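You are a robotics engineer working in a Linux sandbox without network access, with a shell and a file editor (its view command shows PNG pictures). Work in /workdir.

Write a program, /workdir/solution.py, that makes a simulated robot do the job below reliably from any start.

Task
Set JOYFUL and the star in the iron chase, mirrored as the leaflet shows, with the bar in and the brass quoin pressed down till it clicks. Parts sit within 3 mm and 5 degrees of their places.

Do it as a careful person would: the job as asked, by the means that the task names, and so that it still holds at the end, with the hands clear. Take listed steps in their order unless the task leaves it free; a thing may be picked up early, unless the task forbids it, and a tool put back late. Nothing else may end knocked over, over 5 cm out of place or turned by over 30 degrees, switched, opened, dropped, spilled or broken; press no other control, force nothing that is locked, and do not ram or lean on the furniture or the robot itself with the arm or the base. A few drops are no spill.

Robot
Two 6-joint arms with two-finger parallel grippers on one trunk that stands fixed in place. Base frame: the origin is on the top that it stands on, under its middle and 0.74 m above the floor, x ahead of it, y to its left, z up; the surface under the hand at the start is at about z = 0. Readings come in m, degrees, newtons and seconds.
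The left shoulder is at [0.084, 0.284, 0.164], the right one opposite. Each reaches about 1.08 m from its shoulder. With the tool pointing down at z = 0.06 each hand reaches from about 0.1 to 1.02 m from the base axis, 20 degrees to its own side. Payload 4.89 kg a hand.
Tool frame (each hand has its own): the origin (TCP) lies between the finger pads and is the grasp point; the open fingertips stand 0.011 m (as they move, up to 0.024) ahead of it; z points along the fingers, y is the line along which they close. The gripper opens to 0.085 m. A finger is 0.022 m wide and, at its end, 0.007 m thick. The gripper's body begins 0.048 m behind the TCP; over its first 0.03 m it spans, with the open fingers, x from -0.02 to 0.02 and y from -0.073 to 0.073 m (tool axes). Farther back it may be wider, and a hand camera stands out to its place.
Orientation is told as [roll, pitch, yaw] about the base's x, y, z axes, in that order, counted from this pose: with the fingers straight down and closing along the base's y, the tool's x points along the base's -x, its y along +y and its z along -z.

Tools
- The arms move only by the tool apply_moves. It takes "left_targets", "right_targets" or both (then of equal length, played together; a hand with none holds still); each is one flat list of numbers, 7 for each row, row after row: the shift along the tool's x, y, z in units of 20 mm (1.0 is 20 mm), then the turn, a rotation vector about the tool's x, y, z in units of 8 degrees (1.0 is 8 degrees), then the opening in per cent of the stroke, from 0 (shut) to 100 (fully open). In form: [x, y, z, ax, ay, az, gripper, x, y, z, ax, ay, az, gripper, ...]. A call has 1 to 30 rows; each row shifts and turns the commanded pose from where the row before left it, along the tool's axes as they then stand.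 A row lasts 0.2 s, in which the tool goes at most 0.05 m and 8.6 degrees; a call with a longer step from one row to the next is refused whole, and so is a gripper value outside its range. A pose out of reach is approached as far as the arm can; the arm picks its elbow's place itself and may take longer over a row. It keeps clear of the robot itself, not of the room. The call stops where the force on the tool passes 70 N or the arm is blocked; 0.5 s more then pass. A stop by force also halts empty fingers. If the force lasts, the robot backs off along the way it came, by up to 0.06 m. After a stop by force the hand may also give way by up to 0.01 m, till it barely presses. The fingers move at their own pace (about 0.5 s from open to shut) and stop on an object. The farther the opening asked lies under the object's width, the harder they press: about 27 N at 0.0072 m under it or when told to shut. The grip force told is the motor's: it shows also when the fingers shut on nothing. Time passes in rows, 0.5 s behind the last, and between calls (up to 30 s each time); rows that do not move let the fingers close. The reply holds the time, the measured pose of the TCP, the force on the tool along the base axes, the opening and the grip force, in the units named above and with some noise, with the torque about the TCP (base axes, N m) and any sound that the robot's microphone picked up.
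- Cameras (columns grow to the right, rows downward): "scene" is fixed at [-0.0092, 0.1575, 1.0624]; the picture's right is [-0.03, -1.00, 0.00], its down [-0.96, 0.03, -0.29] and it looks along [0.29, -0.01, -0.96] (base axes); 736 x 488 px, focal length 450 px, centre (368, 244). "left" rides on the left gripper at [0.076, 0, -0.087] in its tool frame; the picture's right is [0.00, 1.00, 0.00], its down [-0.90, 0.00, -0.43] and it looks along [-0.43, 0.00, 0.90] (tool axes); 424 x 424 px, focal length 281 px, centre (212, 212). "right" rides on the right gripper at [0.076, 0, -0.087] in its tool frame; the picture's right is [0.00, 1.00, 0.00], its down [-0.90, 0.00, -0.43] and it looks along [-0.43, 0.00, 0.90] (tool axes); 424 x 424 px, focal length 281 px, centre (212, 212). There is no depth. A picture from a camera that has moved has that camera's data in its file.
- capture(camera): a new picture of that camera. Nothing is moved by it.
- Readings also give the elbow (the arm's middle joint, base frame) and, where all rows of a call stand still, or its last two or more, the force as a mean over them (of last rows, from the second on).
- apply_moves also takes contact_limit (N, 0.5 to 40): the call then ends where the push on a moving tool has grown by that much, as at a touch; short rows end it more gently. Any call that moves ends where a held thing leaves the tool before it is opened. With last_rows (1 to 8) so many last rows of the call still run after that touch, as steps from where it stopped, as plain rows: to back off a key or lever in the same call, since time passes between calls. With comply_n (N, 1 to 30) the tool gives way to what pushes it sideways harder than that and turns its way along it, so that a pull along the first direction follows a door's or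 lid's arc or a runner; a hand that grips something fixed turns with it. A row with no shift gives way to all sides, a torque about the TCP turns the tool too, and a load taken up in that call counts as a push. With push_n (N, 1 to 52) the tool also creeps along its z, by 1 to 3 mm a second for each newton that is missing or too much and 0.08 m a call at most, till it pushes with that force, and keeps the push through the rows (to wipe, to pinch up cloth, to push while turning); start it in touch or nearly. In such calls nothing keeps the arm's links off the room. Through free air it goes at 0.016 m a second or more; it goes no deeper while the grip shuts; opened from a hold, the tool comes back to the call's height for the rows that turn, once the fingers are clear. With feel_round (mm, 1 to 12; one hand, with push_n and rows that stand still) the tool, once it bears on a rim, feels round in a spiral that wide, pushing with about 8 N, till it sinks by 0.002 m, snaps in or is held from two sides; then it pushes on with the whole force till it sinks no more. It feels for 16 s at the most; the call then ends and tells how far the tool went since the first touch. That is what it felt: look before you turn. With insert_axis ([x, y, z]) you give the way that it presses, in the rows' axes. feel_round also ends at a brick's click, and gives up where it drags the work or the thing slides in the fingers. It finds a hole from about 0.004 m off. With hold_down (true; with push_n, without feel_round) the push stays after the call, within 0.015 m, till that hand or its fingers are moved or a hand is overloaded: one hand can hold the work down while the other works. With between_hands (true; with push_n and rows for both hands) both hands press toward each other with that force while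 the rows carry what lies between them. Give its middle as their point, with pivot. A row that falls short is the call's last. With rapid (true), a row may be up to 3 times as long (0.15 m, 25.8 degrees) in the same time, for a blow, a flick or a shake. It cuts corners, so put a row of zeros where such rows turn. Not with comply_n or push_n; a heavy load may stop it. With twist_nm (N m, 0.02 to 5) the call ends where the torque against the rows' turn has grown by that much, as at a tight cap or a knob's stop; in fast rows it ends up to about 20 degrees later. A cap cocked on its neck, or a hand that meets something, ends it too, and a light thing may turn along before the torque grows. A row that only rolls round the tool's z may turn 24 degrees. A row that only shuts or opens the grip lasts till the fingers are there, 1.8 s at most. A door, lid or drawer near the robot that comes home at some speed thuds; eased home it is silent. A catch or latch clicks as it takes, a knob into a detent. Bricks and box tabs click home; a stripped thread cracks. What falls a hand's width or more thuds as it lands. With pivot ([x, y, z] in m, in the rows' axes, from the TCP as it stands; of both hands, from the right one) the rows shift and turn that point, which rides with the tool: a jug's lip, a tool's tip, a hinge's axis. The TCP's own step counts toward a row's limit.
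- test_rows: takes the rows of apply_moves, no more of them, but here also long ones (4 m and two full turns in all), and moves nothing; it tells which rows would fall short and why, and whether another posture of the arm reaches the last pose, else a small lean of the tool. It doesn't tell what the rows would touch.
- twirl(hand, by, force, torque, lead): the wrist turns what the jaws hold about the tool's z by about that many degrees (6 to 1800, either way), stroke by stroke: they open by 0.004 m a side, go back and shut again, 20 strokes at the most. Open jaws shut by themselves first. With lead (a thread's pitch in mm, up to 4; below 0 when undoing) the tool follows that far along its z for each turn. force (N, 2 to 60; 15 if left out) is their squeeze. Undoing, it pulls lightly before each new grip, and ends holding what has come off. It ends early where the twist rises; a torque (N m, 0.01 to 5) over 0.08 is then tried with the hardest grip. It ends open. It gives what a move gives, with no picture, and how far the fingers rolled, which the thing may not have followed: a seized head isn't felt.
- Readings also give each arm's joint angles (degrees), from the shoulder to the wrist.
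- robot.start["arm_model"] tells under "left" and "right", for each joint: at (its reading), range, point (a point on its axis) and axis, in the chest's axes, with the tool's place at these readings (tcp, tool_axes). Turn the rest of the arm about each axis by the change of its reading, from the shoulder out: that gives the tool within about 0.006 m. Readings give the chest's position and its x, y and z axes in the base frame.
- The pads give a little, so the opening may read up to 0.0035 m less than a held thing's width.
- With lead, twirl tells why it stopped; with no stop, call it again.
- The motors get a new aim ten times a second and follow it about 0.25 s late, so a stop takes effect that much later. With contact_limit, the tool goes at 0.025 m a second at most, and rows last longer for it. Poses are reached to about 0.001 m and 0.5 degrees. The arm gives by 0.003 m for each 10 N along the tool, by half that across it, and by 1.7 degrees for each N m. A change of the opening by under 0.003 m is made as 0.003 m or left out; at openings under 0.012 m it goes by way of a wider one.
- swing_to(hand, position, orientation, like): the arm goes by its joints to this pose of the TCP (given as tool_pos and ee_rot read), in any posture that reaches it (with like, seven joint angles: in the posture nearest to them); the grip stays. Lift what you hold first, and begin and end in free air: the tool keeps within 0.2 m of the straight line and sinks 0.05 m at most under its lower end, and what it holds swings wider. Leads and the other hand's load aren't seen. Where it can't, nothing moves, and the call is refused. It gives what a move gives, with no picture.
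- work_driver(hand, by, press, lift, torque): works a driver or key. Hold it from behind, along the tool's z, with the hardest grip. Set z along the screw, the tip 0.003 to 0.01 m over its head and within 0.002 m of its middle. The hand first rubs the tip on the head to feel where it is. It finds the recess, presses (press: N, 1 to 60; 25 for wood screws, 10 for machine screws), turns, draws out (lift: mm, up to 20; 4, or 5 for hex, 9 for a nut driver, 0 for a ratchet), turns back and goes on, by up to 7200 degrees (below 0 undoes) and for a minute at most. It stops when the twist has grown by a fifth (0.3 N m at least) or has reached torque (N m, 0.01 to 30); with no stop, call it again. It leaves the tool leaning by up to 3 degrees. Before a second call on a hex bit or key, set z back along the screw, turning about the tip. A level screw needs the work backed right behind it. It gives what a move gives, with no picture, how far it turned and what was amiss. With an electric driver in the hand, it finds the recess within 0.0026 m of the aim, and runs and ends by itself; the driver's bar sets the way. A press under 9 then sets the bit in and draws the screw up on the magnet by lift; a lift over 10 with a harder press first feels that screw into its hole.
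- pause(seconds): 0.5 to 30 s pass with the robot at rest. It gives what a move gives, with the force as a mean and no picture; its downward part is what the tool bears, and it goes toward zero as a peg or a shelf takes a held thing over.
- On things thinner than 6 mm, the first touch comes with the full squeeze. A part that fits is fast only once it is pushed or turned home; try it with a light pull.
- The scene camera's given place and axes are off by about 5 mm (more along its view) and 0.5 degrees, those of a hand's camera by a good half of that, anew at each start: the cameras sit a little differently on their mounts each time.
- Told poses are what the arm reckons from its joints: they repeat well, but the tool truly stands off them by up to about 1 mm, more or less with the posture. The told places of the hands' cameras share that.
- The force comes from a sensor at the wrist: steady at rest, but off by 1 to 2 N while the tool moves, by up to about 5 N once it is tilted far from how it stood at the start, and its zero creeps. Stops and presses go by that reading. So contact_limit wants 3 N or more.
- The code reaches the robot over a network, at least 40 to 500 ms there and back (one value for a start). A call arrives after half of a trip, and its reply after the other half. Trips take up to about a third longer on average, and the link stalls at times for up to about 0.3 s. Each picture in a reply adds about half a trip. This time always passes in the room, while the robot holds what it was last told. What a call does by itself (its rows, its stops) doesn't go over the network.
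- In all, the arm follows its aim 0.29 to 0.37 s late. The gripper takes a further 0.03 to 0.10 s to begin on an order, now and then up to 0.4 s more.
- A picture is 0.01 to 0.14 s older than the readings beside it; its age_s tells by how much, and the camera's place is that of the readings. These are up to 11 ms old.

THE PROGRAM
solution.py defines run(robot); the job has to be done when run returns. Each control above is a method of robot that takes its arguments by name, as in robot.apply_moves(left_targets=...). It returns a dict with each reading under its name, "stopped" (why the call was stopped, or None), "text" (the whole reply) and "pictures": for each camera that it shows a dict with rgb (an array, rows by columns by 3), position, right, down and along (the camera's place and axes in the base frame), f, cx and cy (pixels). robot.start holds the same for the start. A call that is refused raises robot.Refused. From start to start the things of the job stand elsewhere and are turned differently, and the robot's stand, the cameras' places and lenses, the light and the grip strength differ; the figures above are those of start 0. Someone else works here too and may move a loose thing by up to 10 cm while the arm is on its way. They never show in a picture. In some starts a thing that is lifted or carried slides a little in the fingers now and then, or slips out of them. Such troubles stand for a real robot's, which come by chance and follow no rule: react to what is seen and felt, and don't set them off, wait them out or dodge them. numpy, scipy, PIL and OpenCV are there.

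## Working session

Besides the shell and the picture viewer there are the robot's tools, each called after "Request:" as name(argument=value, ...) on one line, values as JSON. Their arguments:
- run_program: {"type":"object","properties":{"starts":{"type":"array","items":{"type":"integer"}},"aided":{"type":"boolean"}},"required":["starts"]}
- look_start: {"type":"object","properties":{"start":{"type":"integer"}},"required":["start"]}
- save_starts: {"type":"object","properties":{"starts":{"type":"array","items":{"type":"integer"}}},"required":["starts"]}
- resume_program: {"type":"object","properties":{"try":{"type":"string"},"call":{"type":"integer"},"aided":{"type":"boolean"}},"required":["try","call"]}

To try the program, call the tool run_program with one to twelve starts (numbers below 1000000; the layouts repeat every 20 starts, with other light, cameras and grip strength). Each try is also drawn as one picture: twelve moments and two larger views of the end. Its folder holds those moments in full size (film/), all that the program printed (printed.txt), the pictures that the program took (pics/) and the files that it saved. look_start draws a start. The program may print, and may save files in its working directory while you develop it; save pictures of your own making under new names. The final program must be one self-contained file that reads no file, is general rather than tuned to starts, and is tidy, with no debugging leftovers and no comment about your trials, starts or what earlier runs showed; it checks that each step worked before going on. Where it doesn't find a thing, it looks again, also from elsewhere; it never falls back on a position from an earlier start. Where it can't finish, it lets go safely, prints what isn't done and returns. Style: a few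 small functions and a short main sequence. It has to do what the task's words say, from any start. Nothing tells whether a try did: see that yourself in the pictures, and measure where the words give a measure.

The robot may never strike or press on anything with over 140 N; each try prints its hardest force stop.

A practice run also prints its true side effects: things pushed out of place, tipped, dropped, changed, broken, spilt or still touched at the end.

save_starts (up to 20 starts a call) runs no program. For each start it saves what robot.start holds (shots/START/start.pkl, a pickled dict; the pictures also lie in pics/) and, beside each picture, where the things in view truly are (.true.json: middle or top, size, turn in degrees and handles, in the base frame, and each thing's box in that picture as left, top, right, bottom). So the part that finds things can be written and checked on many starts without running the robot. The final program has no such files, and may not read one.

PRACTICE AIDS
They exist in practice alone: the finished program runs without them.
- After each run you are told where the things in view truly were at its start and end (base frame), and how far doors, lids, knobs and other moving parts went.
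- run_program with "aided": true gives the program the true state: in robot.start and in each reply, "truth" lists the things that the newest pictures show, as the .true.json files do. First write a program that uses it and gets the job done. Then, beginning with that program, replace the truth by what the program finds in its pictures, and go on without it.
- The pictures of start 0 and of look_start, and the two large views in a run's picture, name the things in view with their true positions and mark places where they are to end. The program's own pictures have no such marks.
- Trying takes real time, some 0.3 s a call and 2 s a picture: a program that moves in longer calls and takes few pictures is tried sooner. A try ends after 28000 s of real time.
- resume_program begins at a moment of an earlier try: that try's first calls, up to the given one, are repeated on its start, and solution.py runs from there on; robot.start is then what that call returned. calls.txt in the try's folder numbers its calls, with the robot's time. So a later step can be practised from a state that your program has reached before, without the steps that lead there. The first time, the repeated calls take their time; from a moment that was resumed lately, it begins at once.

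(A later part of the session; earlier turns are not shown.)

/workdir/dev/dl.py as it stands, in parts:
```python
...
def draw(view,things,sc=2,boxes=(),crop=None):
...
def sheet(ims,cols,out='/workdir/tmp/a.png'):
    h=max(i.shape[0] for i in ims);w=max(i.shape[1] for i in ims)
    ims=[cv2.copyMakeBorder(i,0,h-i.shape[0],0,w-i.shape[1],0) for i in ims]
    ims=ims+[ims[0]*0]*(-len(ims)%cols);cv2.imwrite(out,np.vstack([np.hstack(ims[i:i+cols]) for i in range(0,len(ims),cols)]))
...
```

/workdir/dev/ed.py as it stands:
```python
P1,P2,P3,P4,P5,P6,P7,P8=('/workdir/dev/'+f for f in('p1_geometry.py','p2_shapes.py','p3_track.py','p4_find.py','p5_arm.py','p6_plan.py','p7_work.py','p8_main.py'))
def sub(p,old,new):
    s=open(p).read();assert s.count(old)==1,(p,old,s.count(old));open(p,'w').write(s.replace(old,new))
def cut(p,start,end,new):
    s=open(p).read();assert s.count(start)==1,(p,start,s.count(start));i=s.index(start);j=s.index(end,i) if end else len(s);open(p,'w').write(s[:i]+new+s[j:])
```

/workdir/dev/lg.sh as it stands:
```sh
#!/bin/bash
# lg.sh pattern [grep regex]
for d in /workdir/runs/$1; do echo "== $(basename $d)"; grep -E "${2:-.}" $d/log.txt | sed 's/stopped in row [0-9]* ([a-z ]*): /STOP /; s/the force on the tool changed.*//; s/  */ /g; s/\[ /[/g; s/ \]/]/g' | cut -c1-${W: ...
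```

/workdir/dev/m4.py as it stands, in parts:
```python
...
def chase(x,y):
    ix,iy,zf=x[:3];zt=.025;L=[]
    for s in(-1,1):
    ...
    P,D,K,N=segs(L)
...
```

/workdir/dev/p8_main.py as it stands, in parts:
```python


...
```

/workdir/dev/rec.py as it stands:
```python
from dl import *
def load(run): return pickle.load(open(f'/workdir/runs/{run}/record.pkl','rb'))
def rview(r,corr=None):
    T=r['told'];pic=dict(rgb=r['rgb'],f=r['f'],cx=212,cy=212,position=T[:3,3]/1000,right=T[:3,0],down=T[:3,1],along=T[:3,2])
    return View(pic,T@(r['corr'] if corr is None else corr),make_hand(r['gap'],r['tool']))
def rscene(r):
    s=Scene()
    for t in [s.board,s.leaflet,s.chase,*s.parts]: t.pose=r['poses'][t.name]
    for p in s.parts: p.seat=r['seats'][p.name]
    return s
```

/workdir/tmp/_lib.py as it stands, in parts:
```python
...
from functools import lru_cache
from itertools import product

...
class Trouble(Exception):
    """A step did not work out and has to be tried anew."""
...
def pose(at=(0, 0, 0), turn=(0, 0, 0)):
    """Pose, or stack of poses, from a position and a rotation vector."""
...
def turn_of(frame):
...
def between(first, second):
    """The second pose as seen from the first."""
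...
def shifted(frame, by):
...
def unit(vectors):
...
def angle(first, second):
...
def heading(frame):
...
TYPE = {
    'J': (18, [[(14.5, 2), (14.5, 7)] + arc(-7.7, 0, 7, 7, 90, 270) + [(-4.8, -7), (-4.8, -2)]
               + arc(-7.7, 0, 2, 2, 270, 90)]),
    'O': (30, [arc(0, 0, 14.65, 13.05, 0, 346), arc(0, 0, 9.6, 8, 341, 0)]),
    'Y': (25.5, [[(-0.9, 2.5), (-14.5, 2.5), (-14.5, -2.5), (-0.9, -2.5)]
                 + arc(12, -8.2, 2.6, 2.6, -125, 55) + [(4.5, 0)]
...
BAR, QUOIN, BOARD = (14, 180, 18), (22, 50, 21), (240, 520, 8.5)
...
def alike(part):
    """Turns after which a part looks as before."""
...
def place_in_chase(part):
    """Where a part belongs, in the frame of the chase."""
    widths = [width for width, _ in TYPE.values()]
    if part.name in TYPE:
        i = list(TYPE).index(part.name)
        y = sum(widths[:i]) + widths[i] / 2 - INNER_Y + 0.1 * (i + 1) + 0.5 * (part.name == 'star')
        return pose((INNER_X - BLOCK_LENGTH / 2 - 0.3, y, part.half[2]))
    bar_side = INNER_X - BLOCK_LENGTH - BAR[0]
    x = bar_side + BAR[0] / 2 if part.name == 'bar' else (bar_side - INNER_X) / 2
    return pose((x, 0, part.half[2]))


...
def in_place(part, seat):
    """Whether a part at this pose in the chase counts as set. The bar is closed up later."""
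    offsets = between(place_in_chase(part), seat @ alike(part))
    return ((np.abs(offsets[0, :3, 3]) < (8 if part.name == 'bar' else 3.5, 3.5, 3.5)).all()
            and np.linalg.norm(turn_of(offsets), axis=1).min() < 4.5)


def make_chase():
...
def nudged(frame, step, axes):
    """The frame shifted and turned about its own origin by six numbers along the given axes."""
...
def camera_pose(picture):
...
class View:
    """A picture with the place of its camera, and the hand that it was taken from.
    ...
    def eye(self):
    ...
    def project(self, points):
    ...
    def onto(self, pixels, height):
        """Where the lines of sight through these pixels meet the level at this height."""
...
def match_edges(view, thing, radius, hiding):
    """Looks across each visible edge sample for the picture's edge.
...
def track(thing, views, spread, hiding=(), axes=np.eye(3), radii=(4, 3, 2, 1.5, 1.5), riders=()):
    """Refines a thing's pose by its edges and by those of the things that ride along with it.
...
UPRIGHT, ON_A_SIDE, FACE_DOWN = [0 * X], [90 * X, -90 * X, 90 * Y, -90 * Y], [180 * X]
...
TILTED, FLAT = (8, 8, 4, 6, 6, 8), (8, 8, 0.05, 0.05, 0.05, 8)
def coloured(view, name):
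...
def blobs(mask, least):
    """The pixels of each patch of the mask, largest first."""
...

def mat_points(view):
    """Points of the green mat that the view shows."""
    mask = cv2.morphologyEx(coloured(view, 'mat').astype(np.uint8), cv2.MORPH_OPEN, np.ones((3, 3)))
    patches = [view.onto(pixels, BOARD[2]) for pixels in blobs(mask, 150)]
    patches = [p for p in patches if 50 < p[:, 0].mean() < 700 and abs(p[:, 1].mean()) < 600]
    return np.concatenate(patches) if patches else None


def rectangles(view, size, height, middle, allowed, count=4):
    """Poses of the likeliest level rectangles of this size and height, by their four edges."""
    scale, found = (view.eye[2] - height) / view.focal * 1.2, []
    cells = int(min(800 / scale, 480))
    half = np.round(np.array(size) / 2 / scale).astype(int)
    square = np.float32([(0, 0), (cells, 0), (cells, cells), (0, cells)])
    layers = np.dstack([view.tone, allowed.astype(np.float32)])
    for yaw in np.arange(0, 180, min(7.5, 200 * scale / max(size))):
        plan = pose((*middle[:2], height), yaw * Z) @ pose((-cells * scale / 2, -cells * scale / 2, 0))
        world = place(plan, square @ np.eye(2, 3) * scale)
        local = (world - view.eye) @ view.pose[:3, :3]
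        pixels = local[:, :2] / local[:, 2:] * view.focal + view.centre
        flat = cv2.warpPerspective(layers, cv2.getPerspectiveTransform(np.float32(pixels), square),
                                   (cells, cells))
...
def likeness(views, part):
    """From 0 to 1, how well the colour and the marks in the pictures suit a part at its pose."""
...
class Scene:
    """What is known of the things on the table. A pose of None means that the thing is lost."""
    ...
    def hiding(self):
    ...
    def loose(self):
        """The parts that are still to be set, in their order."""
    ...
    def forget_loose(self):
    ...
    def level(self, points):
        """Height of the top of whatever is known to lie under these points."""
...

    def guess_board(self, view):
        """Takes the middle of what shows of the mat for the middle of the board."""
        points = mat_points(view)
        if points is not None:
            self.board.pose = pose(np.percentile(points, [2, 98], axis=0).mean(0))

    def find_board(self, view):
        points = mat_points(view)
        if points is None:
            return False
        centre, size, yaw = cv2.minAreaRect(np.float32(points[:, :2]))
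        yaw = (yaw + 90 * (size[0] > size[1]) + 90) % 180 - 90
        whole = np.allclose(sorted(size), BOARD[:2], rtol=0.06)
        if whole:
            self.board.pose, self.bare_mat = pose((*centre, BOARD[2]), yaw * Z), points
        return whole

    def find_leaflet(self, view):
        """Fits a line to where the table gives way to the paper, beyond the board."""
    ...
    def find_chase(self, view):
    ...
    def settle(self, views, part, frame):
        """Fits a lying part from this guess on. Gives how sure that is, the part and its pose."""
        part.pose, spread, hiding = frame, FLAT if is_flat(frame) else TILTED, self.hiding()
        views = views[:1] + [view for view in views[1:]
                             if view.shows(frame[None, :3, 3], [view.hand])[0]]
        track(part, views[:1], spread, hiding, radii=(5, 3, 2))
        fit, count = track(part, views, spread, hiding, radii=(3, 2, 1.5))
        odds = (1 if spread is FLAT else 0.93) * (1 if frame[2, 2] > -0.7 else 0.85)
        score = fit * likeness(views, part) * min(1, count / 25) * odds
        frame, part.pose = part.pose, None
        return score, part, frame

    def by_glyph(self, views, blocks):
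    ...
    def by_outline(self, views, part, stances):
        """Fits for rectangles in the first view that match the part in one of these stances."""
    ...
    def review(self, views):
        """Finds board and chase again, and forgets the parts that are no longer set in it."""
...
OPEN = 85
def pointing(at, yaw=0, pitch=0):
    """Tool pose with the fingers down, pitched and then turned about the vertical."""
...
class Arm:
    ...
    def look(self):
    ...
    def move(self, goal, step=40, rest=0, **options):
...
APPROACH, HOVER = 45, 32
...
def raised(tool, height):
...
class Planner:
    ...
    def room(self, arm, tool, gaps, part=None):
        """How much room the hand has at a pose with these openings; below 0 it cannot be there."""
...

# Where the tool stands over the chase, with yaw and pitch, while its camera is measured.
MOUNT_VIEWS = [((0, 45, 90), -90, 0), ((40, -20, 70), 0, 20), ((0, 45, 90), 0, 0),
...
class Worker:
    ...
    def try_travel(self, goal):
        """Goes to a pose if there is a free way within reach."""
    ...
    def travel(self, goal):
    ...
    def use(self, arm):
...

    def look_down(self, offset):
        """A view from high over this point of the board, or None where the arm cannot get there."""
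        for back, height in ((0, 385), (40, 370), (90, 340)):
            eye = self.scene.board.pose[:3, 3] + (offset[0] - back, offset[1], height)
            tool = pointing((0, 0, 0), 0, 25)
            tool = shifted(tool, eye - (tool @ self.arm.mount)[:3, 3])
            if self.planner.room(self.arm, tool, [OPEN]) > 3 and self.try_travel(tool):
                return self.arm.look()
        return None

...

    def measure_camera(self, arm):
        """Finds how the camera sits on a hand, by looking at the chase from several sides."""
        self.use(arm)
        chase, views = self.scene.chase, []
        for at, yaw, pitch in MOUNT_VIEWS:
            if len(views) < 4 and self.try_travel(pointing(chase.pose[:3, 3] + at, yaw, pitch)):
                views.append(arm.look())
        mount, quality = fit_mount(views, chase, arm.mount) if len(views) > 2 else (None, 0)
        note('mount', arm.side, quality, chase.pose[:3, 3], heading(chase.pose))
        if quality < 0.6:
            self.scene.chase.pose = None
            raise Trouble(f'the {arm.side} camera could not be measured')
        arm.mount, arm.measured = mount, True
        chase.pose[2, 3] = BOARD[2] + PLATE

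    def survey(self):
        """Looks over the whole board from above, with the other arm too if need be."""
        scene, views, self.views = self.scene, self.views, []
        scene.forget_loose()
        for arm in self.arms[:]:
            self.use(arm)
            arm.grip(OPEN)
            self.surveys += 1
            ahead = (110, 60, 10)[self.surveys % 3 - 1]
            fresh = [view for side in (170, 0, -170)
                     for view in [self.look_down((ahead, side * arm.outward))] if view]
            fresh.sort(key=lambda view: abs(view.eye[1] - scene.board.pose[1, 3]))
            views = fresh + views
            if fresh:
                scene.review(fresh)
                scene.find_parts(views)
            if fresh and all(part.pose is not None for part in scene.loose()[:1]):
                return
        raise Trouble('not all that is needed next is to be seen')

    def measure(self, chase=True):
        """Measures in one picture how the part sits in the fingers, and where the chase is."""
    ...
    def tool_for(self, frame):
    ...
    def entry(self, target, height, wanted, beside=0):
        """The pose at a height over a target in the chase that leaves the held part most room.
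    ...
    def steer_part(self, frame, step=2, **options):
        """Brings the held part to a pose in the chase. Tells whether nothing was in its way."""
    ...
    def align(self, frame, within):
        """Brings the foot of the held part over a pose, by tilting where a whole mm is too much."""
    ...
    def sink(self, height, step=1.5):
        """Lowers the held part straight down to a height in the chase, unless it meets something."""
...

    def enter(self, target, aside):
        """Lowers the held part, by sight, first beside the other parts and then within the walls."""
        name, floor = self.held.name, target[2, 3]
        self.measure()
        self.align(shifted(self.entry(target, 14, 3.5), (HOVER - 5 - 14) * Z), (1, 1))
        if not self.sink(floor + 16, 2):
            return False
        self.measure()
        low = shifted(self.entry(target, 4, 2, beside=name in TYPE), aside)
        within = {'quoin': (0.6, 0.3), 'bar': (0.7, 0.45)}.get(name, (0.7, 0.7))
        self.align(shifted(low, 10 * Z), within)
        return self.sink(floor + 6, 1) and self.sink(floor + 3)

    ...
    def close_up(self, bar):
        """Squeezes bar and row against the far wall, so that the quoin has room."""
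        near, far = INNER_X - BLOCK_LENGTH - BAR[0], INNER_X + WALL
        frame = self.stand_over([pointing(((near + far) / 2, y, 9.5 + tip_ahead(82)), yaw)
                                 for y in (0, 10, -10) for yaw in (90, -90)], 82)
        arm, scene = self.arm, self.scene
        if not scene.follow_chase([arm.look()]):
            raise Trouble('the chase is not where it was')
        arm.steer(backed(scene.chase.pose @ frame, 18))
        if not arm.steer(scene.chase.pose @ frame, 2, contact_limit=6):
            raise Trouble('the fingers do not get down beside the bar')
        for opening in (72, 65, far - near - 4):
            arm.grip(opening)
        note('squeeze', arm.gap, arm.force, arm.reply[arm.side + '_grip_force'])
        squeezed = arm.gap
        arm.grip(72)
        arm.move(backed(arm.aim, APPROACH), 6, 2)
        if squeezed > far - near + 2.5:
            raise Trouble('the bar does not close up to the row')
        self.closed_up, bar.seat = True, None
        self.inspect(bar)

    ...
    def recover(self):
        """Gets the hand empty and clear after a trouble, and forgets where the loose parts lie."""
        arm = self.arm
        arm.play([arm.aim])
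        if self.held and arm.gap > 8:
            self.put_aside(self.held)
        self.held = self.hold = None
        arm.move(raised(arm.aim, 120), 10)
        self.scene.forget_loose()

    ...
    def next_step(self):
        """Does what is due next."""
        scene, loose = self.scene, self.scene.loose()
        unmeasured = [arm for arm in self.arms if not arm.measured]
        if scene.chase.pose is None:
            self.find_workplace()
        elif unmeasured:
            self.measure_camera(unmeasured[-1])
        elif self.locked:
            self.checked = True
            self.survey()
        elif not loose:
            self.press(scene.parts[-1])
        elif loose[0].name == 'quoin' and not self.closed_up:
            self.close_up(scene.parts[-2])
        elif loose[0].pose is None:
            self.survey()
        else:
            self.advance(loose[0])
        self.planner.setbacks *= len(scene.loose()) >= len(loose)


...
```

```bash
cd /workdir; cat dev/x_exp_quoin.py; cat dev/t10.py; cat dev/build.sh; W=150 dev/lg.sh '01[5-9]*' "SHORT" | head -40
```

```text
def note(*args):
    with open('log.txt', 'a') as f, np.printoptions(precision=2, suppress=True, linewidth=250):
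        print(*args, file=f)


def restore(robot, run, i):
    import pickle
    r = pickle.load(open(f'/workdir/runs/{run}/record.pkl', 'rb'))[i]
    start = dict(robot.start)
    first = pickle.load(open(f'/workdir/shots/{int(run.split("start")[1]) % 20}/start.pkl', 'rb'))
    note(list(start), list(start['pictures']))
    class R:
        def __getattr__(self, k): return getattr(robot, k)
    fake = R(); fake.start = first
    w = Worker(fake); s = w.scene
    for t in [s.board, s.leaflet, s.chase, *s.parts]: t.pose = r['poses'][t.name]
    for p in s.parts: p.seat = r['seats'][p.name]
    if w.arm.side != r['side']: w.arms.reverse()
    a = w.arm
    a.mount = between(r['tool'], r['told']); a.correction = r['corr']
    a.read(robot.pause(seconds=0.5)); a.aim = a.tool
    if r['held']:
        a.opening = 0; w.held = [p for p in s.parts if p.name == r['held']][0]; w.hold = r['hold']
    return w


def run(robot):
    x = robot.start['right_tool_pos']
    w = restore(robot, RUN, LOOK); a = w.arm; s = w.scene; p = w.held
    def rep(tag):
        c = w.in_chase()
        note(tag, c[:3, 3], 'F', rotate(np.linalg.inv(s.chase.pose), a.force), 'T', a.reply[a.side + '_wrist_torque'], 'lag', (a.tool - a.aim)[:3, 3], a.reply['stopped'])
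    def go(by, tag):
        a.aim = shifted(a.aim, by); a.read(robot.apply_moves(**rows(by))); rep(tag)
    def rows(by):
        goal = a.aim; a.aim = shifted(goal, -np.asarray(by)); r = a.rows([goal] * 4); a.aim = goal
        return r
    def both():
        v = a.look(); s.follow_chase([v]); h = w.hold; p.pose = a.tool @ h
        f = track(p, [v], (2, .05, 2, .02, 5, .05), s.hiding(), a.tool[:3, :3], (6, 4, 3, 2, 1.5, 1.5))[0]
        w.hold = between(a.tool, p.pose)
        note('free fit', f, (w.hold - h)[:3, 3], turn_of(w.hold @ np.linalg.inv(h)), 'camera side', (v.eye - p.pose[:3, 3]))
    turn = np.eye(4); turn[:3, :3] = np.round(w.in_chase()[:3, :3])
    at = lambda x, y, z: pose((x, y, z + 10.5)) @ turn
    both(); w.steer_part(at(-31, 0, 16)); both(); w.steer_part(at(-31, 0, 15))
    rep('start')
    f0 = a.force.copy()
    for i in range(7):
        go(-Z, 'down on wall')
        if a.force[2] - f0[2] > 5: break
    w.steer_part(at(-31, 0, 15)); w.steer_part(at(-28, 0, 14)); rep('free'); f0 = a.force.copy()
    for i in range(7):
        go(X, 'to bar')
        if a.force[0] - f0[0] < -3: break
    go(-X, 'back'); both()
    w.align(at(w.in_chase()[0, 3], 1.5, 13), (1, .4)); f0 = a.force.copy()
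    for i in range(11):
        go(-Z, 'down on lug')
        if a.force[2] - f0[2] > 12: break
    for i in range(2): go(-Y, 'aside')
    for i in range(10):
        go(-Z, 'down')
        if a.force[2] - f0[2] > 8: break
    both()
from rec import *
# re-runs the finder on the survey views of recorded runs
SC={}
L.note=lambda *a:SC.__setitem__(a[1],float(a[2])) if a[0]=='found' else None
for run in sys.argv[1:]:
    R=load(run);i=1
    while i<len(R):
        if R[i]['tag']!='look_down' or R[i]['poses']['chase'] is None:i+=1;continue
        j=i
        while j<len(R) and R[j]['tag']=='look_down' and R[j]['side']==R[i]['side'] and j<i+3:j+=1
        s=rscene(R[j-1]);s.forget_loose();V=[rview(r) for r in R[i:j]];V.sort(key=lambda v:abs(v.eye[1]-s.board.pose[1,3]))
        if s.loose():
            t0=time.time();s.review(V);lost=s.loose();s.find_parts(V)
            print(run,i,*['%s:%s'%(p.name,'LOST' if p.pose is None else '%.2f/%.0f/%.0f'%(SC[p.name],heading(p.pose),angle(p.pose[:3,2],Z))) for p in lost],'t %.0f'%(time.time()-t0))
        i=j
#!/bin/bash
# usage: build.sh [extra files]; joins the pieces into solution.py
cd /workdir; cat dev/p[1-9]_*.py "$@" > solution.py; python -m py_compile solution.py && wc -l solution.py
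== 015_start0
 112 SHORT [-0.19 0.84 -1.74] [0.3 0.1 0.9] STOP 
 160 SHORT [1.53 0.28 -1.41] [-0.5 0.9 -0.3] STOP 
 192 SHORT [1.68 -0.38 -1.63] [-0.8 2. 1.] STOP 
 314 SHORT [0.8 2.09 -1.56] [0.7 1.2 1.9] STOP 
== 015_start10
== 015_start23
 116 SHORT [1.11 -0.16 -1.5] [-0.1 -1.3 1.2] STOP 
 334 SHORT [-0.11 -0.08 -3.04] [-0.4 -2.4 -0.2] STOP 
== 015_start4
 115 SHORT [1.45 -0.4 -2.57] [-0.5 1.4 0.7] STOP 
 224 SHORT [1.29 0.61 -2.94] [-1.4 2.8 0.9] STOP 
 333 SHORT [0.49 2.11 -2.22] [-0.5 0.5 -0.3] STOP 
== 016_start10
 92 SHORT [1.05 -0.89 -6.32] [-0.3 -0.4 1.5] STOP 
 94 SHORT [-1.17 0.42 -13.98] [0.1 -0.2 0.9] STOP 
 219 SHORT [1.88 -0.83 -1.4] [-0.9 -0.4 1.7] STOP 
 421 SHORT [-0.98 1.82 -0.] [-1. 0. 0.3] STOP 
 632 SHORT [-0.02 -1.14 6.63] [-4.6 -2.7 18.8] ['heard: snap']
 635 SHORT [0.33 -0.23 6.4] [-0.3 -0.2 -1.] []
== 016_start11
 270 SHORT [0.53 0.22 -0.62] [-0.4 0.1 1.4] STOP 
 494 SHORT [1.32 -2.1 1.66] [0.5 0.2 -0.2] STOP 
 496 SHORT [-0.26 0.82 -2.21] [0.4 0.3 0.7] STOP 
 596 SHORT [-0.25 -0.64 -1.46] [0. -0.1 -1.5] STOP 
 619 SHORT [-0.53 0.45 -2.37] [-0.8 0.1 -1.9] STOP 
 644 SHORT [-0.68 0.17 -4.27] [-1. 0.3 -1.6] STOP 
 670 SHORT [0.26 -0.03 -2.63] [-0.4 0. -1.3] STOP 
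 692 SHORT [0.01 -1. -0.6] [0.7 0.1 -1.9] STOP 
 733 SHORT [-0.61 -0.14 5.72] [-2.9 4.9 20.7] ['heard: snap']
 735 SHORT [-0.06 0.09 8.1] [-0.3 0. -0.7] []
== 016_start2
 101 SHORT [0. -0.12 -0.99] [-0.8 0.9 0.9] STOP 
 150 SHORT [0.27 0.94 -2.52] [-2.8 0.3 -1.1] STOP 
 182 SHORT [0.66 0.8 -2.91] [-0.5 -0.4 0.8] STOP 
 448 SHORT [-1.14 -0.47 -2.45] [-1. 0.2 0.1] STOP 
 538 SHORT [-2.28 0.16 -2.69] [-1.7 -1.7 -0.9] STOP 
 567 SHORT [-1.9 0.27 -5.58] [-4.2 0.3 -2.1] STOP 
 583 SHORT [3.4 0.61 -3.91] [-2.6 -3. 8.6] []
 586 SHORT [0.64 -0.6 -10.76] [-1.2 -0.6 0.9] STOP 
```

```bash
cd /workdir; W=170 dev/lg.sh 020_start30 | awk '$1>30 && $1<260' | grep -vE "steer|align|sink|fits"; W=170 dev/lg.sh 020_start31 | awk '$1>40 && $1<470' | grep -vE "steer|align|sink|fits|SEAT|chase fit|in hand|measure|inspect"
```

```text
 33 LOOK 4 measure_camera
 33 mount left 0.9749058971141782 [265.84 -175.19 13.51] 0.010795553273235739
 42 LOOK 5 measure_camera
 48 LOOK 6 measure_camera
 52 LOOK 7 measure_camera
 57 LOOK 8 measure_camera
 57 mount right 0.9606557377049181 [265.37 -174.79 13.87] 0.0560360962600414
 64 LOOK 9 look_down
 67 LOOK 10 look_down
 71 LOOK 11 look_down
 71 chase fit 0.85 784 [265.8 -175.01 13.5] 0.03 moved [0.43 -0.22 -0.]
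 72 found O 0.89 [224. -423. 19.] -84/0 False
 72 found F 0.89 [326. -325. 19.] -80/0 False
 72 found L 0.86 [420. -379. 19.] -29/0 False
 72 found star 0.85 [302. 15. 19.] -46/0 False
 72 found Y 0.82 [207. 2. 19.] 23/0 False
 72 found U 0.74 [337. 76. 19.] -88/0 False
 73 found bar 0.95 [404. -175. 18.] -180/0 False
 75 found quoin 0.57 [350. -93. 19.] -2/0 False
 84 found J 0.71 [464. -20. 9.] -83/90 False
 97 LOOK 12 pick
 98 confirm J 0.17
 98 TROUBLE J does not lie where it was seen 
 104 LOOK 13 look_down
 107 LOOK 14 look_down
 110 LOOK 15 look_down
 110 chase fit 0.86 788 [266.09 -174.69 13.5] 0.05 moved [0.29 0.32 -0.]
 111 found O 0.88 [225. -423. 19.] 96/0 False
 111 found L 0.86 [421. -379. 19.] -29/0 False
 111 found U 0.85 [337. 76. 19.] -89/0 False
 111 found F 0.84 [326. -325. 19.] -80/0 False
 111 found star 0.81 [303. 15. 19.] -46/0 False
 111 found Y 0.76 [208. 2. 19.] 23/0 False
 112 found bar 0.93 [404. -175. 18.] 180/0 False
 113 found quoin 0.72 [350. -93. 19.] -2/0 False
 127 found J 0.58 [463. -20. 9.] 97/90 False
 144 LOOK 16 pick
 144 confirm J 0.56
 144 pick J right hold [0. 0. 22.9] lean 0 open 50 moved [-0.52 0.26 0.01] [-0. 0.18 0.]
 149 gap 36.0 36.0
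 158 LOOK 17 measure
 158 in hand J fit 0.80 moved [-0.21 -0. -0.03] [0. -0. 0.]
 162 SHORT [1.2 0.05 -0.32] [-0.4 0.5 0.5] STOP 
 178 LOOK 18 pick
 178 confirm J 0.15
 178 TROUBLE J does not lie where it was seen 
 190 LOOK 19 look_down
 193 LOOK 20 look_down
 196 LOOK 21 look_down
 196 chase fit 0.93 712 [265.92 -174.72 13.5] 0.07 moved [-0.17 -0.04 0.]
 197 found F 0.91 [326. -325. 19.] -80/0 False
 197 found Y 0.89 [207. 2. 19.] 23/0 False
 197 found O 0.86 [224. -423. 19.] -84/0 False
 197 found L 0.79 [421. -379. 19.] -29/0 False
 197 found star 0.72 [303. 16. 19.] -46/0 False
 198 found bar 0.82 [404. -175. 18.] 0/0 False
 198 found quoin 0.75 [350. -93. 19.] -2/0 False
 199 found U 0.56 [336. 77. 19.] -88/0 False
 214 found J 0.69 [398. 4. 18.] 0/90 False
 237 LOOK 22 pick
 237 confirm J 0.80
 237 pick J right hold [2.5 0. 28.63] lean 45 open 50 moved [-0.48 -0.23 0.02] [0. 0.89 -0.]
 244 gap 36.0 36.0
 253 LOOK 23 measure
 253 in hand J fit 0.87 moved [0.01 -0.01 -0.04] [-0. -0.01 -0.]
 61 mount right 0.9061522419186653 [264.61 -74.78 13.31] 0.05933863148259818
 66 LOOK 9 look_down
 70 LOOK 10 look_down
 74 LOOK 11 look_down
 74 found O 0.92 [383. -306. 19.] 105/0 False
 74 found Y 0.88 [245. 71. 19.] 170/0 False
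 74 found star 0.87 [359. 53. 19.] 25/0 False
 74 found J 0.87 [296. 128. 19.] 73/0 False
 74 found L 0.86 [326. -243. 19.] -93/0 False
 74 found U 0.84 [236. 156. 19.] 68/0 False
 80 found bar 0.54 [447. 17. 10.] 178/2 False
 81 found quoin 0.64 [351. -74. 19.] 0/0 False
 93 LOOK 12 pick
 93 confirm J 0.94
 93 pick J right hold [0. 0. 27.88] lean 0 open 32 moved [0.19 -1.15 0.] [0. -0.01 0.44]
 98 gap 18.0 18.0
 126 SHORT [0.91 0.27 -0.06] [0.1 -0.9 0.9] STOP 
 140 LOOK 16 pick
 140 confirm O 0.86
 140 pick O right hold [-0. 0. 26.65] lean 0 open 50 moved [0.31 0.19 0.02] [0.01 0. 0.23]
 145 gap 36.0 36.0
 199 LOOK 20 pick
 199 confirm Y 0.88
 199 pick Y right hold [-2.5 0. 26.65] lean 0 open 50 moved [0.19 -0.97 0.01] [-0.01 -0. 0.15]
 205 gap 36.0 36.0
 251 LOOK 24 look_down
 256 LOOK 25 look_down
 260 LOOK 26 look_down
 260 found L 0.93 [326. -243. 19.] -93/0 False
 260 found star 0.92 [359. 53. 19.] 25/0 False
 260 found U 0.83 [236. 156. 19.] 68/0 False
 261 found bar 0.80 [446. 17. 11.] 178/1 False
 261 found quoin 0.77 [351. -74. 19.] 0/0 False
 273 found F 0.61 [457. -279. 12.] -87/90 False
 273 plan rejected right [442.91 -279.86 30.08] False True
 288 LOOK 27 pick
 288 confirm F 0.14
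 288 TROUBLE F does not lie where it was seen 
 295 LOOK 28 look_down
 299 LOOK 29 look_down
 303 LOOK 30 look_down
 304 found L 0.96 [326. -243. 19.] -93/0 False
 304 found U 0.86 [237. 156. 19.] 69/0 False
 304 found star 0.84 [359. 53. 19.] 25/0 False
 304 found bar 0.87 [447. 17. 9.] -2/0 False
 305 found quoin 0.94 [351. -74. 19.] -0/0 False
 321 found F 0.51 [456. -280. 11.] -88/90 False
 339 LOOK 31 pick
 339 confirm F 0.55
 339 pick F right hold [0. 0. 22.9] lean 0 open 50 moved [0.22 0.13 -0.] [0. 0.07 0.]
 346 gap 36.0 36.0
 367 SHORT [0.84 -1.48 -0.59] [0.8 -0.6 1.] STOP 
 383 LOOK 33 pick
 383 confirm F 0.20
 383 TROUBLE F does not lie where it was seen 
 393 LOOK 34 look_down
 398 LOOK 35 look_down
 402 LOOK 36 look_down
 403 found L 0.80 [326. -244. 19.] -93/0 False
 403 found star 0.73 [359. 52. 19.] 25/0 False
 403 found U 0.71 [237. 156. 19.] 68/0 False
 405 found bar 0.74 [447. 15. 12.] 178/6 False
 408 found quoin 0.68 [351. -75. 19.] -0/0 False
 427 found F 0.64 [275. 87. 20.] -179/90 False
 448 LOOK 37 pick
 448 confirm F 0.78
 448 pick F right hold [0. 0. 22.9] lean 45 open 50 moved [-0.15 1.79 -0.05] [0. -0.57 0.]
 453 gap 36.0 36.0
```

```bash
cd /workdir/dev; export OMP_NUM_THREADS=1; cat > u1.py <<'E'
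from rec import *
ims=[]
for run,n,I in (('020_start30','J',(12,16,18,22)),('020_start31','F',(27,31,33,37))):
  R=load(run)
  for i in I:
    r=R[i];v=rview(r);s=rscene(r)
    ims.append(draw(v,[p for p in s.parts if p.name==n],sc=1.1))
sheet(ims,4)
E
python u1.py
```

```text
(no output)
```

View /workdir/tmp/a.png

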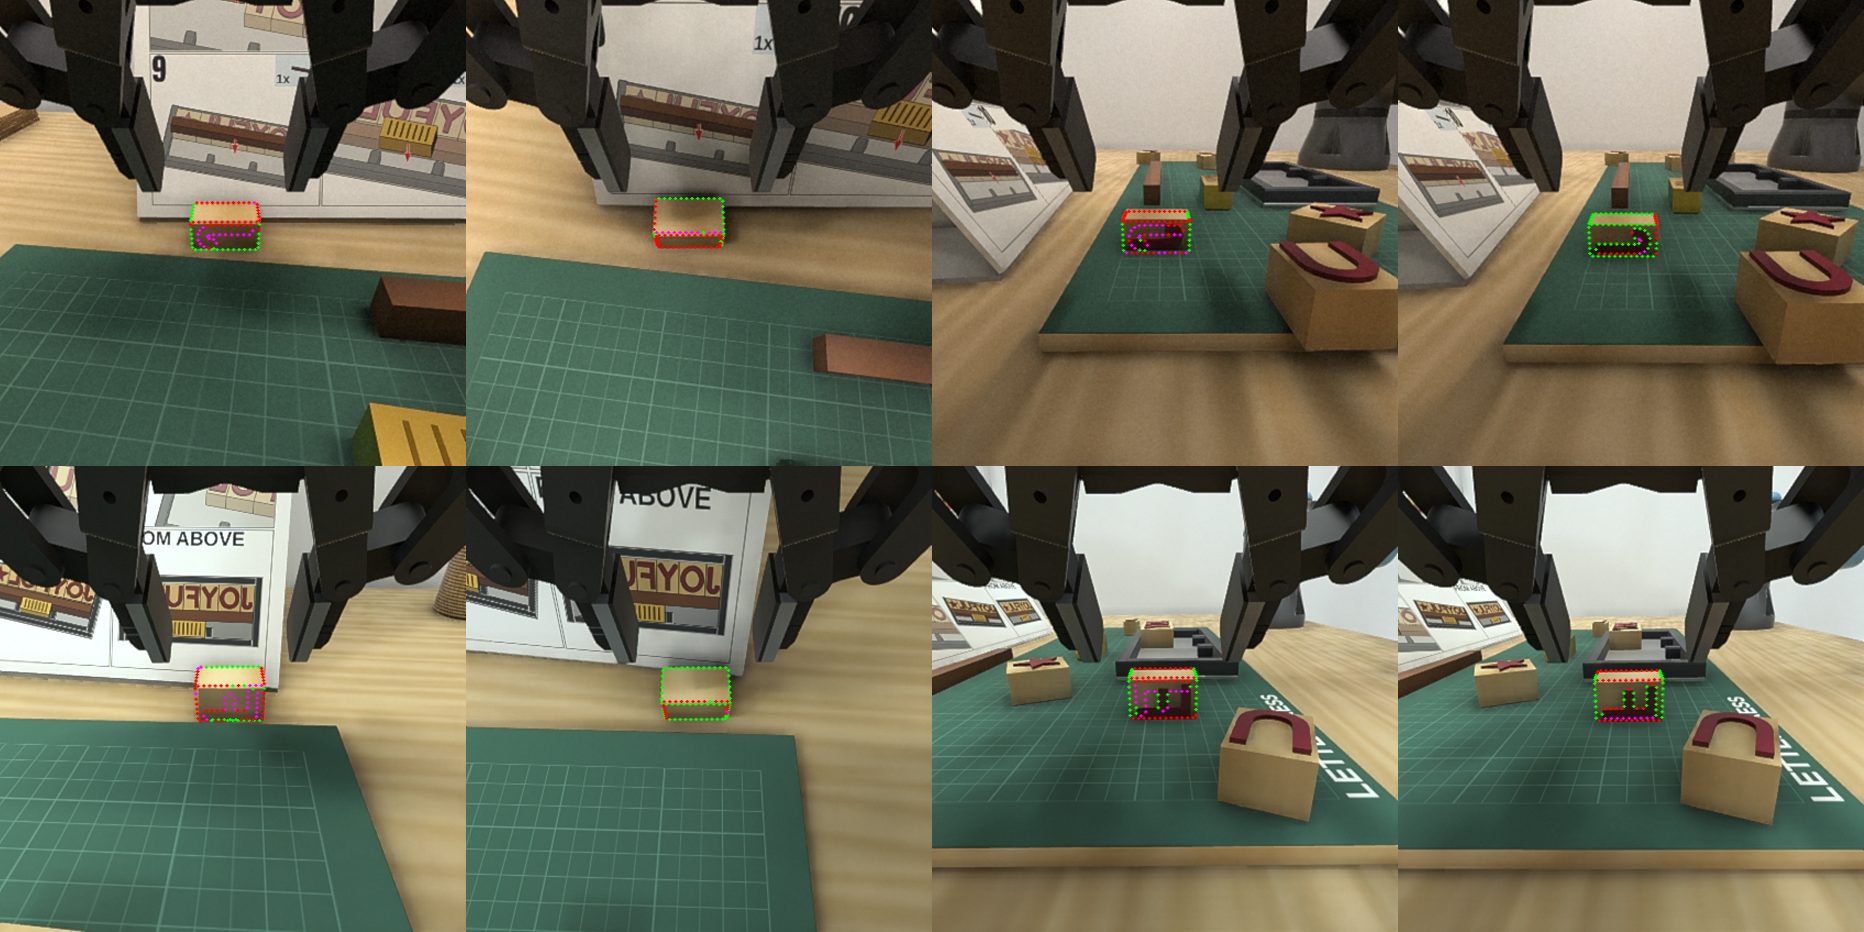

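```bash
cd /workdir/dev; export OMP_NUM_THREADS=1; mkdir -p bak; cp p[1-9]_*.py bak/; cat > e1.py <<'E'
from ed import *
sub(P2,'''    offsets = between(place_in_chase(part), seat @ alike(part))
    return ((np.abs(offsets[0, :3, 3]) < (8 if part.name == 'bar' else 3.5, 3.5, 3.5)).all()
            and np.linalg.norm(turn_of(offsets), axis=1).min() < 4.5)
''','''    offsets = between(place_in_chase(part), seat @ alike(part))
    miss, slack = offsets[0, :3, 3], 7 * X * (part.name == 'bar')
    return ((miss < 3.5).all() and (miss + slack > -3.5).all()
            and np.linalg.norm(turn_of(offsets), axis=1).min() < 4.5)
''')
cut(P4,'def mat_points(view):','def rectangles(','''def mat_points(view):
    """Points of the largest green patch in a view, and of those that fit on one mat with it."""
    mask = cv2.morphologyEx(coloured(view, 'mat').astype(np.uint8), cv2.MORPH_OPEN, np.ones((3, 3)))
    points = np.zeros((0, 3))
    for pixels in blobs(mask, 150):
        patch = view.onto(pixels, BOARD[2])
        if 50 < patch[:, 0].mean() < 700 and abs(patch[:, 1].mean()) < 600:
            joined = np.r_[points, patch]
            size = np.sort(cv2.minAreaRect(np.float32(joined[:, :2]))[1])
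            if not len(points) or (size < np.multiply(BOARD[:2], 1.06)).all():
                points = joined
    return points


def mat_middle(view):
    """The middle of what shows of the mat, or None."""
    points = mat_points(view)
    return np.percentile(points, [2, 98], axis=0).mean(0) if len(points) else None


''')
cut(P4,'    def guess_board(self, view):','        centre, size, yaw = cv2.minAreaRect','''    def find_board(self, view):
        points = mat_points(view)
        if not len(points):
            return False
''')
sub(P4,'''        frame, part.pose = part.pose, None
        return score, part, frame
''','''        fits, part.pose = [(score, part, part.pose)], None
        if spread is TILTED and score > 0.3:
            fits.append(self.settle(views, part, self.flattened(part, fits[0][2])))
        return max(fits, key=lambda fit: fit[0])

    def flattened(self, part, frame):
        """A tilted pose of a part, laid flat on what is under its middle."""
        axis = np.abs(frame[2, :3]).argmax()
        up = frame[:3, axis] * np.sign(frame[2, axis])
        drop = frame[2, 3] - self.level(frame[None, :3, 3])[0] - part.half[axis]
        return nudged(frame, np.r_[-drop * Z, unit(np.cross(up, Z)) * angle(up, Z)], np.eye(3))
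''')
cut(P7,'    def look_down(self, offset):','    def measure_camera(','''    def look_down(self, point):
        """A view from high over this point of the table, or None where the arm cannot get there."""
        for back, height in ((0, 385), (40, 370), (90, 340)):
            tool = pointing((0, 0, 0), 0, 25)
            tool = shifted(tool, np.add(point, (-back, 0, height)) - (tool @ self.arm.mount)[:3, 3])
            if self.planner.room(self.arm, tool, [OPEN]) > 3 and self.try_travel(tool):
                return self.arm.look()
        return None

    def find_workplace(self):
        """Raises both arms and finds board, leaflet and chase, scanning the table if need be."""
        scene, scan = self.scene, cycle(SCAN_POINTS)
        for arm in self.arms:
            if not (arm.move(raised(arm.aim, 400)) and arm.move(arm.parking)):
                raise Trouble(f'the {arm.side} arm cannot be raised')
        picture = self.robot.capture(camera='scene')['pictures']['scene']
        middle = mat_middle(View(picture, camera_pose(picture)))
        for arm, ahead in product(self.arms[:], (110, 100, 110, 80, 130, 60)):
            self.use(arm)
            view = self.look_down((next(scan) if middle is None else middle) + ahead * X)
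            if view:
                if scene.find_board(view) and scene.find_leaflet(view) and scene.find_chase(view):
                    return
                middle = mat_middle(view)
        raise Trouble('board, leaflet and chase are not all to be seen')

''')
sub(P7,'''# Where the tool stands over the chase''','''# Points across the table that are looked at in turn while the board is not in sight.
SCAN_POINTS = np.array([(300, 0, 0), (300, -250, 0), (300, 250, 0)])
# Where the tool stands over the chase''')
sub(P1,'from itertools import product','from itertools import cycle, product')
sub(P7,'''            fresh = [view for side in (170, 0, -170)
                     for view in [self.look_down((ahead, side * arm.outward))] if view]
''','''            points = scene.board.pose[:3, 3] + [(ahead, y * arm.outward, 0) for y in (170, 0, -170)]
            fresh = [view for view in map(self.look_down, points) if view]
''')
cut(P7,'    def enter(self, target, aside):','        if part.name in TYPE:\n            self.steer_part(shifted(target, 2.5','''    def enter(self, target):
        """Lowers the held part, by sight, first beside the other parts and then within the walls."""
        name, floor = self.held.name, target[2, 3]
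        within = {'quoin': (0.6, 0.3), 'bar': (0.7, 0.45)}.get(name, (0.7, 0.7))
        self.measure()
        self.align(shifted(self.entry(target, 14, 3.5), (HOVER - 5 - 14) * Z), (1, 1))
        if not self.sink(floor + 16, 2):
            return False
        for aside in (0 * X, 0.6 * Y, -0.6 * Y, 0.7 * X, -0.7 * X, 1.2 * Y, -1.2 * Y):
            self.measure()
            self.align(shifted(self.entry(target, 4, 2, beside=name in TYPE), aside + 10 * Z), within)
            if self.sink(floor + 6, 1) and self.sink(floor + 3):
                return True
        return False

    def insert(self, target):
        """Takes the held part to its place in the chase and lets it go there."""
        part, arm = self.held, self.arm
        self.travel(self.tool_for(self.scene.chase.pose @ shifted(target, HOVER * Z)))
        if not (self.enter(target) or self.enter(target)):
            raise Trouble(f'{part.name} does not go into its place')
''')
sub(P7,'for y in (0, 10, -10) for yaw in (90, -90)], 82)','for y in (0, 10, -10, 50, -50, 65, -65) for yaw in (90, -90)], 82)')
sub(P7,'''        elif loose[0].name == 'quoin' and not self.closed_up:
            self.close_up(scene.parts[-2])
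        elif loose[0].pose is None:
            self.survey()
''','''        elif loose[0].pose is None:
            self.survey()
        elif loose[0].name == 'quoin' and not self.closed_up:
            self.close_up(scene.parts[-2])
''')
sub(P7,'''        self.held = self.hold = None
        arm.move(raised(arm.aim, 120), 10)
''','''        self.held, self.hold, self.closed_up = None, None, False
        arm.move(raised(arm.aim, 120), 10)
''')
E
python e1.py; python t10.py 020_start13 020_start12 020_start31 020_start43 2>&1 | cut -c1-200
```

```text
020_start13 9 J:0.77/-145/0 O:0.80/115/23 Y:0.86/-53/0 F:0.85/115/0 U:0.78/6/0 L:0.81/-121/0 star:0.84/-138/0 bar:0.96/0/0 quoin:0.81/3/0 t 2
020_start13 43 bar:0.73/-180/14 quoin:0.92/3/0 t 4
020_start13 47 bar:0.77/179/12 quoin:0.92/3/0 t 3
020_start13 51 bar:0.73/-0/12 quoin:0.81/3/0 t 3
020_start13 55 bar:0.76/180/21 quoin:0.88/3/0 t 3
020_start12 9 J:0.92/12/0 O:0.86/-35/0 Y:0.90/170/0 F:0.84/76/0 U:0.77/20/0 L:0.86/-106/0 star:0.86/-102/0 bar:0.79/16/0 quoin:0.94/82/0 t 3
020_start12 54 bar:0.82/180/0 quoin:0.76/1/0 t 2
020_start12 65 bar:0.84/-0/20 quoin:0.93/0/0 t 3
020_start12 69 bar:0.89/180/0 quoin:0.68/0/0 t 4
020_start31 9 J:0.87/73/0 O:0.92/105/0 Y:0.88/170/0 F:LOST U:0.84/68/0 L:0.86/-93/0 star:0.87/25/0 bar:0.54/178/2 quoin:0.64/0/0 t 6
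020_start31 24 F:0.61/-87/90 U:0.83/68/0 L:0.93/-93/0 star:0.92/25/0 bar:0.80/178/1 quoin:0.77/0/0 t 14
020_start31 28 F:0.53/92/90 U:0.86/69/0 L:0.96/-93/0 star:0.84/25/0 bar:0.87/-2/0 quoin:0.94/-0/0 t 13
020_start31 34 F:0.63/-180/90 U:0.85/68/0 L:0.86/-93/0 star:0.88/25/0 bar:0.53/179/0 quoin:0.68/-0/0 t 16
020_start31 56 bar:0.81/177/0 quoin:0.89/0/0 t 2
020_start43 9 J:0.91/-164/0 O:0.89/-73/0 Y:0.91/120/0 F:0.88/-32/0 U:0.87/137/0 L:0.82/-38/0 star:0.93/-90/0 bar:0.85/7/20 quoin:0.63/-0/0 t 4
020_start43 37 star:0.95/-87/0 bar:0.90/7/20 quoin:0.91/0/0 t 2
```

```bash
cd /workdir/dev; export OMP_NUM_THREADS=1; cat > u3.py <<'E'
from rec import *
run=sys.argv[1];i=int(sys.argv[2]);R=load(run)
s=rscene(R[i+2]);s.forget_loose();V=[rview(r) for r in R[i:i+3]];V.sort(key=lambda v:abs(v.eye[1]-s.board.pose[1,3]))
s.review(V);bar=s.parts[-2];bar.pose=None
orig=Scene.settle
def spy(self,views,part,frame):
    r=orig(self,views,part,frame);print('  from',frame[:3,3],'%.0f/%.0f'%(heading(frame),angle(frame[:3,2],Z)),'-> %.2f'%r[0],r[2][:3,3],'%.0f/%.0f'%(heading(r[2]),angle(r[2][:3,2],Z)));return r
Scene.settle=spy
F=list(s.by_outline(V,bar,UPRIGHT))
print('chase',s.chase.pose[:3,3])
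ims=[]
for dx in (0,-4,-8):
    f=s.settle(V,bar,s.chase.pose@shifted(place_in_chase(bar),dx*X))
    bar.pose=f[2];print(track(bar,V,FLAT,s.hiding(),radii=(1.5,)),likeness(V,bar))
    if dx==-4: ims+=[draw(v,[bar]+[p for p in s.hiding() if p is not bar][:0],sc=3)[300:1100] for v in V]
    bar.pose=None
sheet(ims,2)
E
python u3.py 020_start13 43; python u3.py 020_start31 24 | head -40
```

```text
  from [263.34 -23.09  45.52] 171/0 -> 0.26 [264.03 -28.85  45.52] 169/0
  from [255.52 -22.87  22.11] 171/0 -> 0.22 [265.58 -25.74  22.11] 163/0
  from [263.21 -23.02  33.81] 170/27 -> 0.26 [267.32 -25.84  29.47] 168/41
  from [262.58 -23.01  33.81] 170/22 -> 0.25 [267.34 -25.82  27.82] 170/39
  from [252.9  -27.28  34.52] 5/0 -> 0.22 [255.64 -26.66  34.51] 7/0
  from [248.52 -27.31  22.11] 5/0 -> 0.23 [256.44 -26.26  22.11] 11/0
  from [250.19 -27.4   28.31] 5/3 -> 0.22 [253.59 -27.14  24.77] 11/16
  from [247.18 -27.99  28.31] 5/22 -> 0.18 [248.22 -28.06  25.99] 8/25
  from [268.62 -30.23  45.52] 172/0 -> 0.26 [269.83 -29.56  45.52] 173/0
  from [261.17 -30.5   22.11] 172/0 -> 0.40 [275.02 -27.86  22.11] 166/0
  from [269.54 -30.45  33.82] 171/35 -> 0.16 [274.28 -22.91  29.93] 152/61
  from [268.06 -30.41  33.82] 172/22 -> 0.27 [267.9  -25.7   29.67] 171/12
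  from [263.12 -13.96  45.52] 10/0 -> 0.21 [262.28 -11.36  45.52] 10/0
  from [253.75 -12.94  17.5 ] 10/0 -> 0.22 [262.64  -9.99  17.5 ] 20/0
  from [262.43 -13.15  31.51] 11/29 -> 0.26 [268.41 -16.05  33.32] 18/50
  from [261.58 -13.23  31.51] 11/22 -> 0.27 [267.7  -13.9   32.55] 14/51
chase [264.8  -24.9   13.52]
  from [258.45 -24.91  22.51] 0/0 -> 0.60 [254.5  -24.8   22.52] -0/0
(np.float64(0.6287436679483511), 236) 1
  from [254.45 -24.91  22.51] 0/0 -> 0.54 [254.54 -24.8   22.52] -0/0
(np.float64(0.6276455277688243), 236) 1
  from [250.45 -24.92  22.51] 0/0 -> 0.55 [254.54 -24.8   22.52] -0/0
(np.float64(0.6278326142525744), 236) 1
  from [445.31  14.79  17.5 ] 179/0 -> 0.77 [444.77  13.46  17.5 ] 178/0
  from [446.93  16.85   9.  ] 179/0 -> 0.77 [446.41  17.05   9.  ] 178/0
  from [446.08  16.84   9.  ] 178/0 -> 0.77 [446.41  17.05   9.  ] 178/0
  from [445.65  15.78  13.25] 179/3 -> 0.77 [446.41  17.05   9.  ] 178/0
  from [446.08  16.82   9.  ] 178/0 -> 0.77 [446.41  17.06   9.  ] 178/0
  from [442.89  15.64  13.25] 178/22 -> 0.80 [446.08  16.82  10.51] 178/1
  from [440.65  95.43  17.5 ] 110/0 -> 0.04 [442.02  94.36  17.5 ] 109/0
  from [442.16  99.36   9.  ] 110/0 -> 0.04 [440.48  96.57   9.  ] 108/0
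  from [440.78  97.36  13.25] 110/4 -> 0.05 [440.88  94.36  14.89] 110/6
  from [438.16  97.42  13.25] 109/22 -> 0.05 [438.21  95.39  19.15] 103/29
  from [467.9  -14.95  17.5 ] 18/0 -> 0.15 [468.25 -12.91  17.5 ] 18/0
  from [470.04 -13.58   9.  ] 18/0 -> 0.14 [471.67 -13.45   9.  ] 17/0
  from [468.51 -14.35  13.25] 18/3 -> 0.12 [469.22 -13.19  12.82] 18/3
  from [465.81 -14.76  13.25] 18/22 -> 0.14 [467.48 -14.65  11.06] 13/22
  from [436.89  43.31  17.5 ] 95/0 -> 0.06 [439.23  43.95  17.5 ] 97/0
  from [438.31  46.03   9.  ] 95/0 -> 0.06 [436.64  46.55   9.  ] 95/0
  from [437.    44.63  13.25] 95/4 -> 0.05 [431.56  44.02  13.61] 94/6
  from [434.35  44.62  13.25] 95/22 -> 0.06 [434.68  46.16  17.16] 99/19
chase [264.62 -74.41  13.51]
  from [258.27 -74.42  22.51] 0/0 -> 0.00 [255.16 -76.14  22.51] 1/0
(np.float64(0.11877131213228863), 262) 0.003881987577639751
  from [254.27 -74.43  22.51] 0/0 -> 0.00 [255.18 -76.14  22.51] 1/0
(np.float64(0.11732146285797512), 262) 0.003881987577639751
  from [250.27 -74.43  22.51] 0/0 -> 0.00 [250.83 -74.26  22.51] 8/0
(np.float64(0.10901512585846036), 263) 0.02329192546583851
```

```bash
cd /workdir/dev; export OMP_NUM_THREADS=1; cat > u4.py <<'E'
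from rec import *
run=sys.argv[1];i=int(sys.argv[2]);R=load(run)
s=rscene(R[i+2]);s.forget_loose();V=[rview(r) for r in R[i:i+3]];V.sort(key=lambda v:abs(v.eye[1]-s.board.pose[1,3]))
s.review(V);bar=s.parts[-2];bar.pose=None
f=s.settle(V,bar,s.chase.pose@shifted(place_in_chase(bar),-4*X));bar.pose=f[2];print(f[0]);ims=[]
for v in V:
    sc=7;x,y=np.int32(v.project(bar.pose[:3,3]))
    im=cv2.resize(v.rgb[:,:,::-1].astype('u1'),None,fx=sc,fy=sc,interpolation=cv2.INTER_CUBIC)
    P,n,off,w=match_edges(v,bar,1.5,[v.hand]+s.hiding())
    for p,o,k in zip(v.project(P),off,w):
        cv2.circle(im,tuple(((p+.5)*sc).round().astype(int)),3,(0,255,0) if k>.2 and abs(o)<.7 else (0,0,255) if k>.2 else (255,0,255),-1)
    im=cv2.copyMakeBorder(im,700,700,700,700,0)
    ims.append(im[700+(y-22)*sc:700+(y+22)*sc,700+(x-85)*sc:700+(x+85)*sc][::-1,::-1]);print(v.eye)
sheet(ims,1)
E
python u4.py 020_start13 43
```

```text
0.5383341242466181
[375.69 -26.27 390.89]
[375.29 143.73 390.79]
[ 374.79 -196.06  391.49]
```

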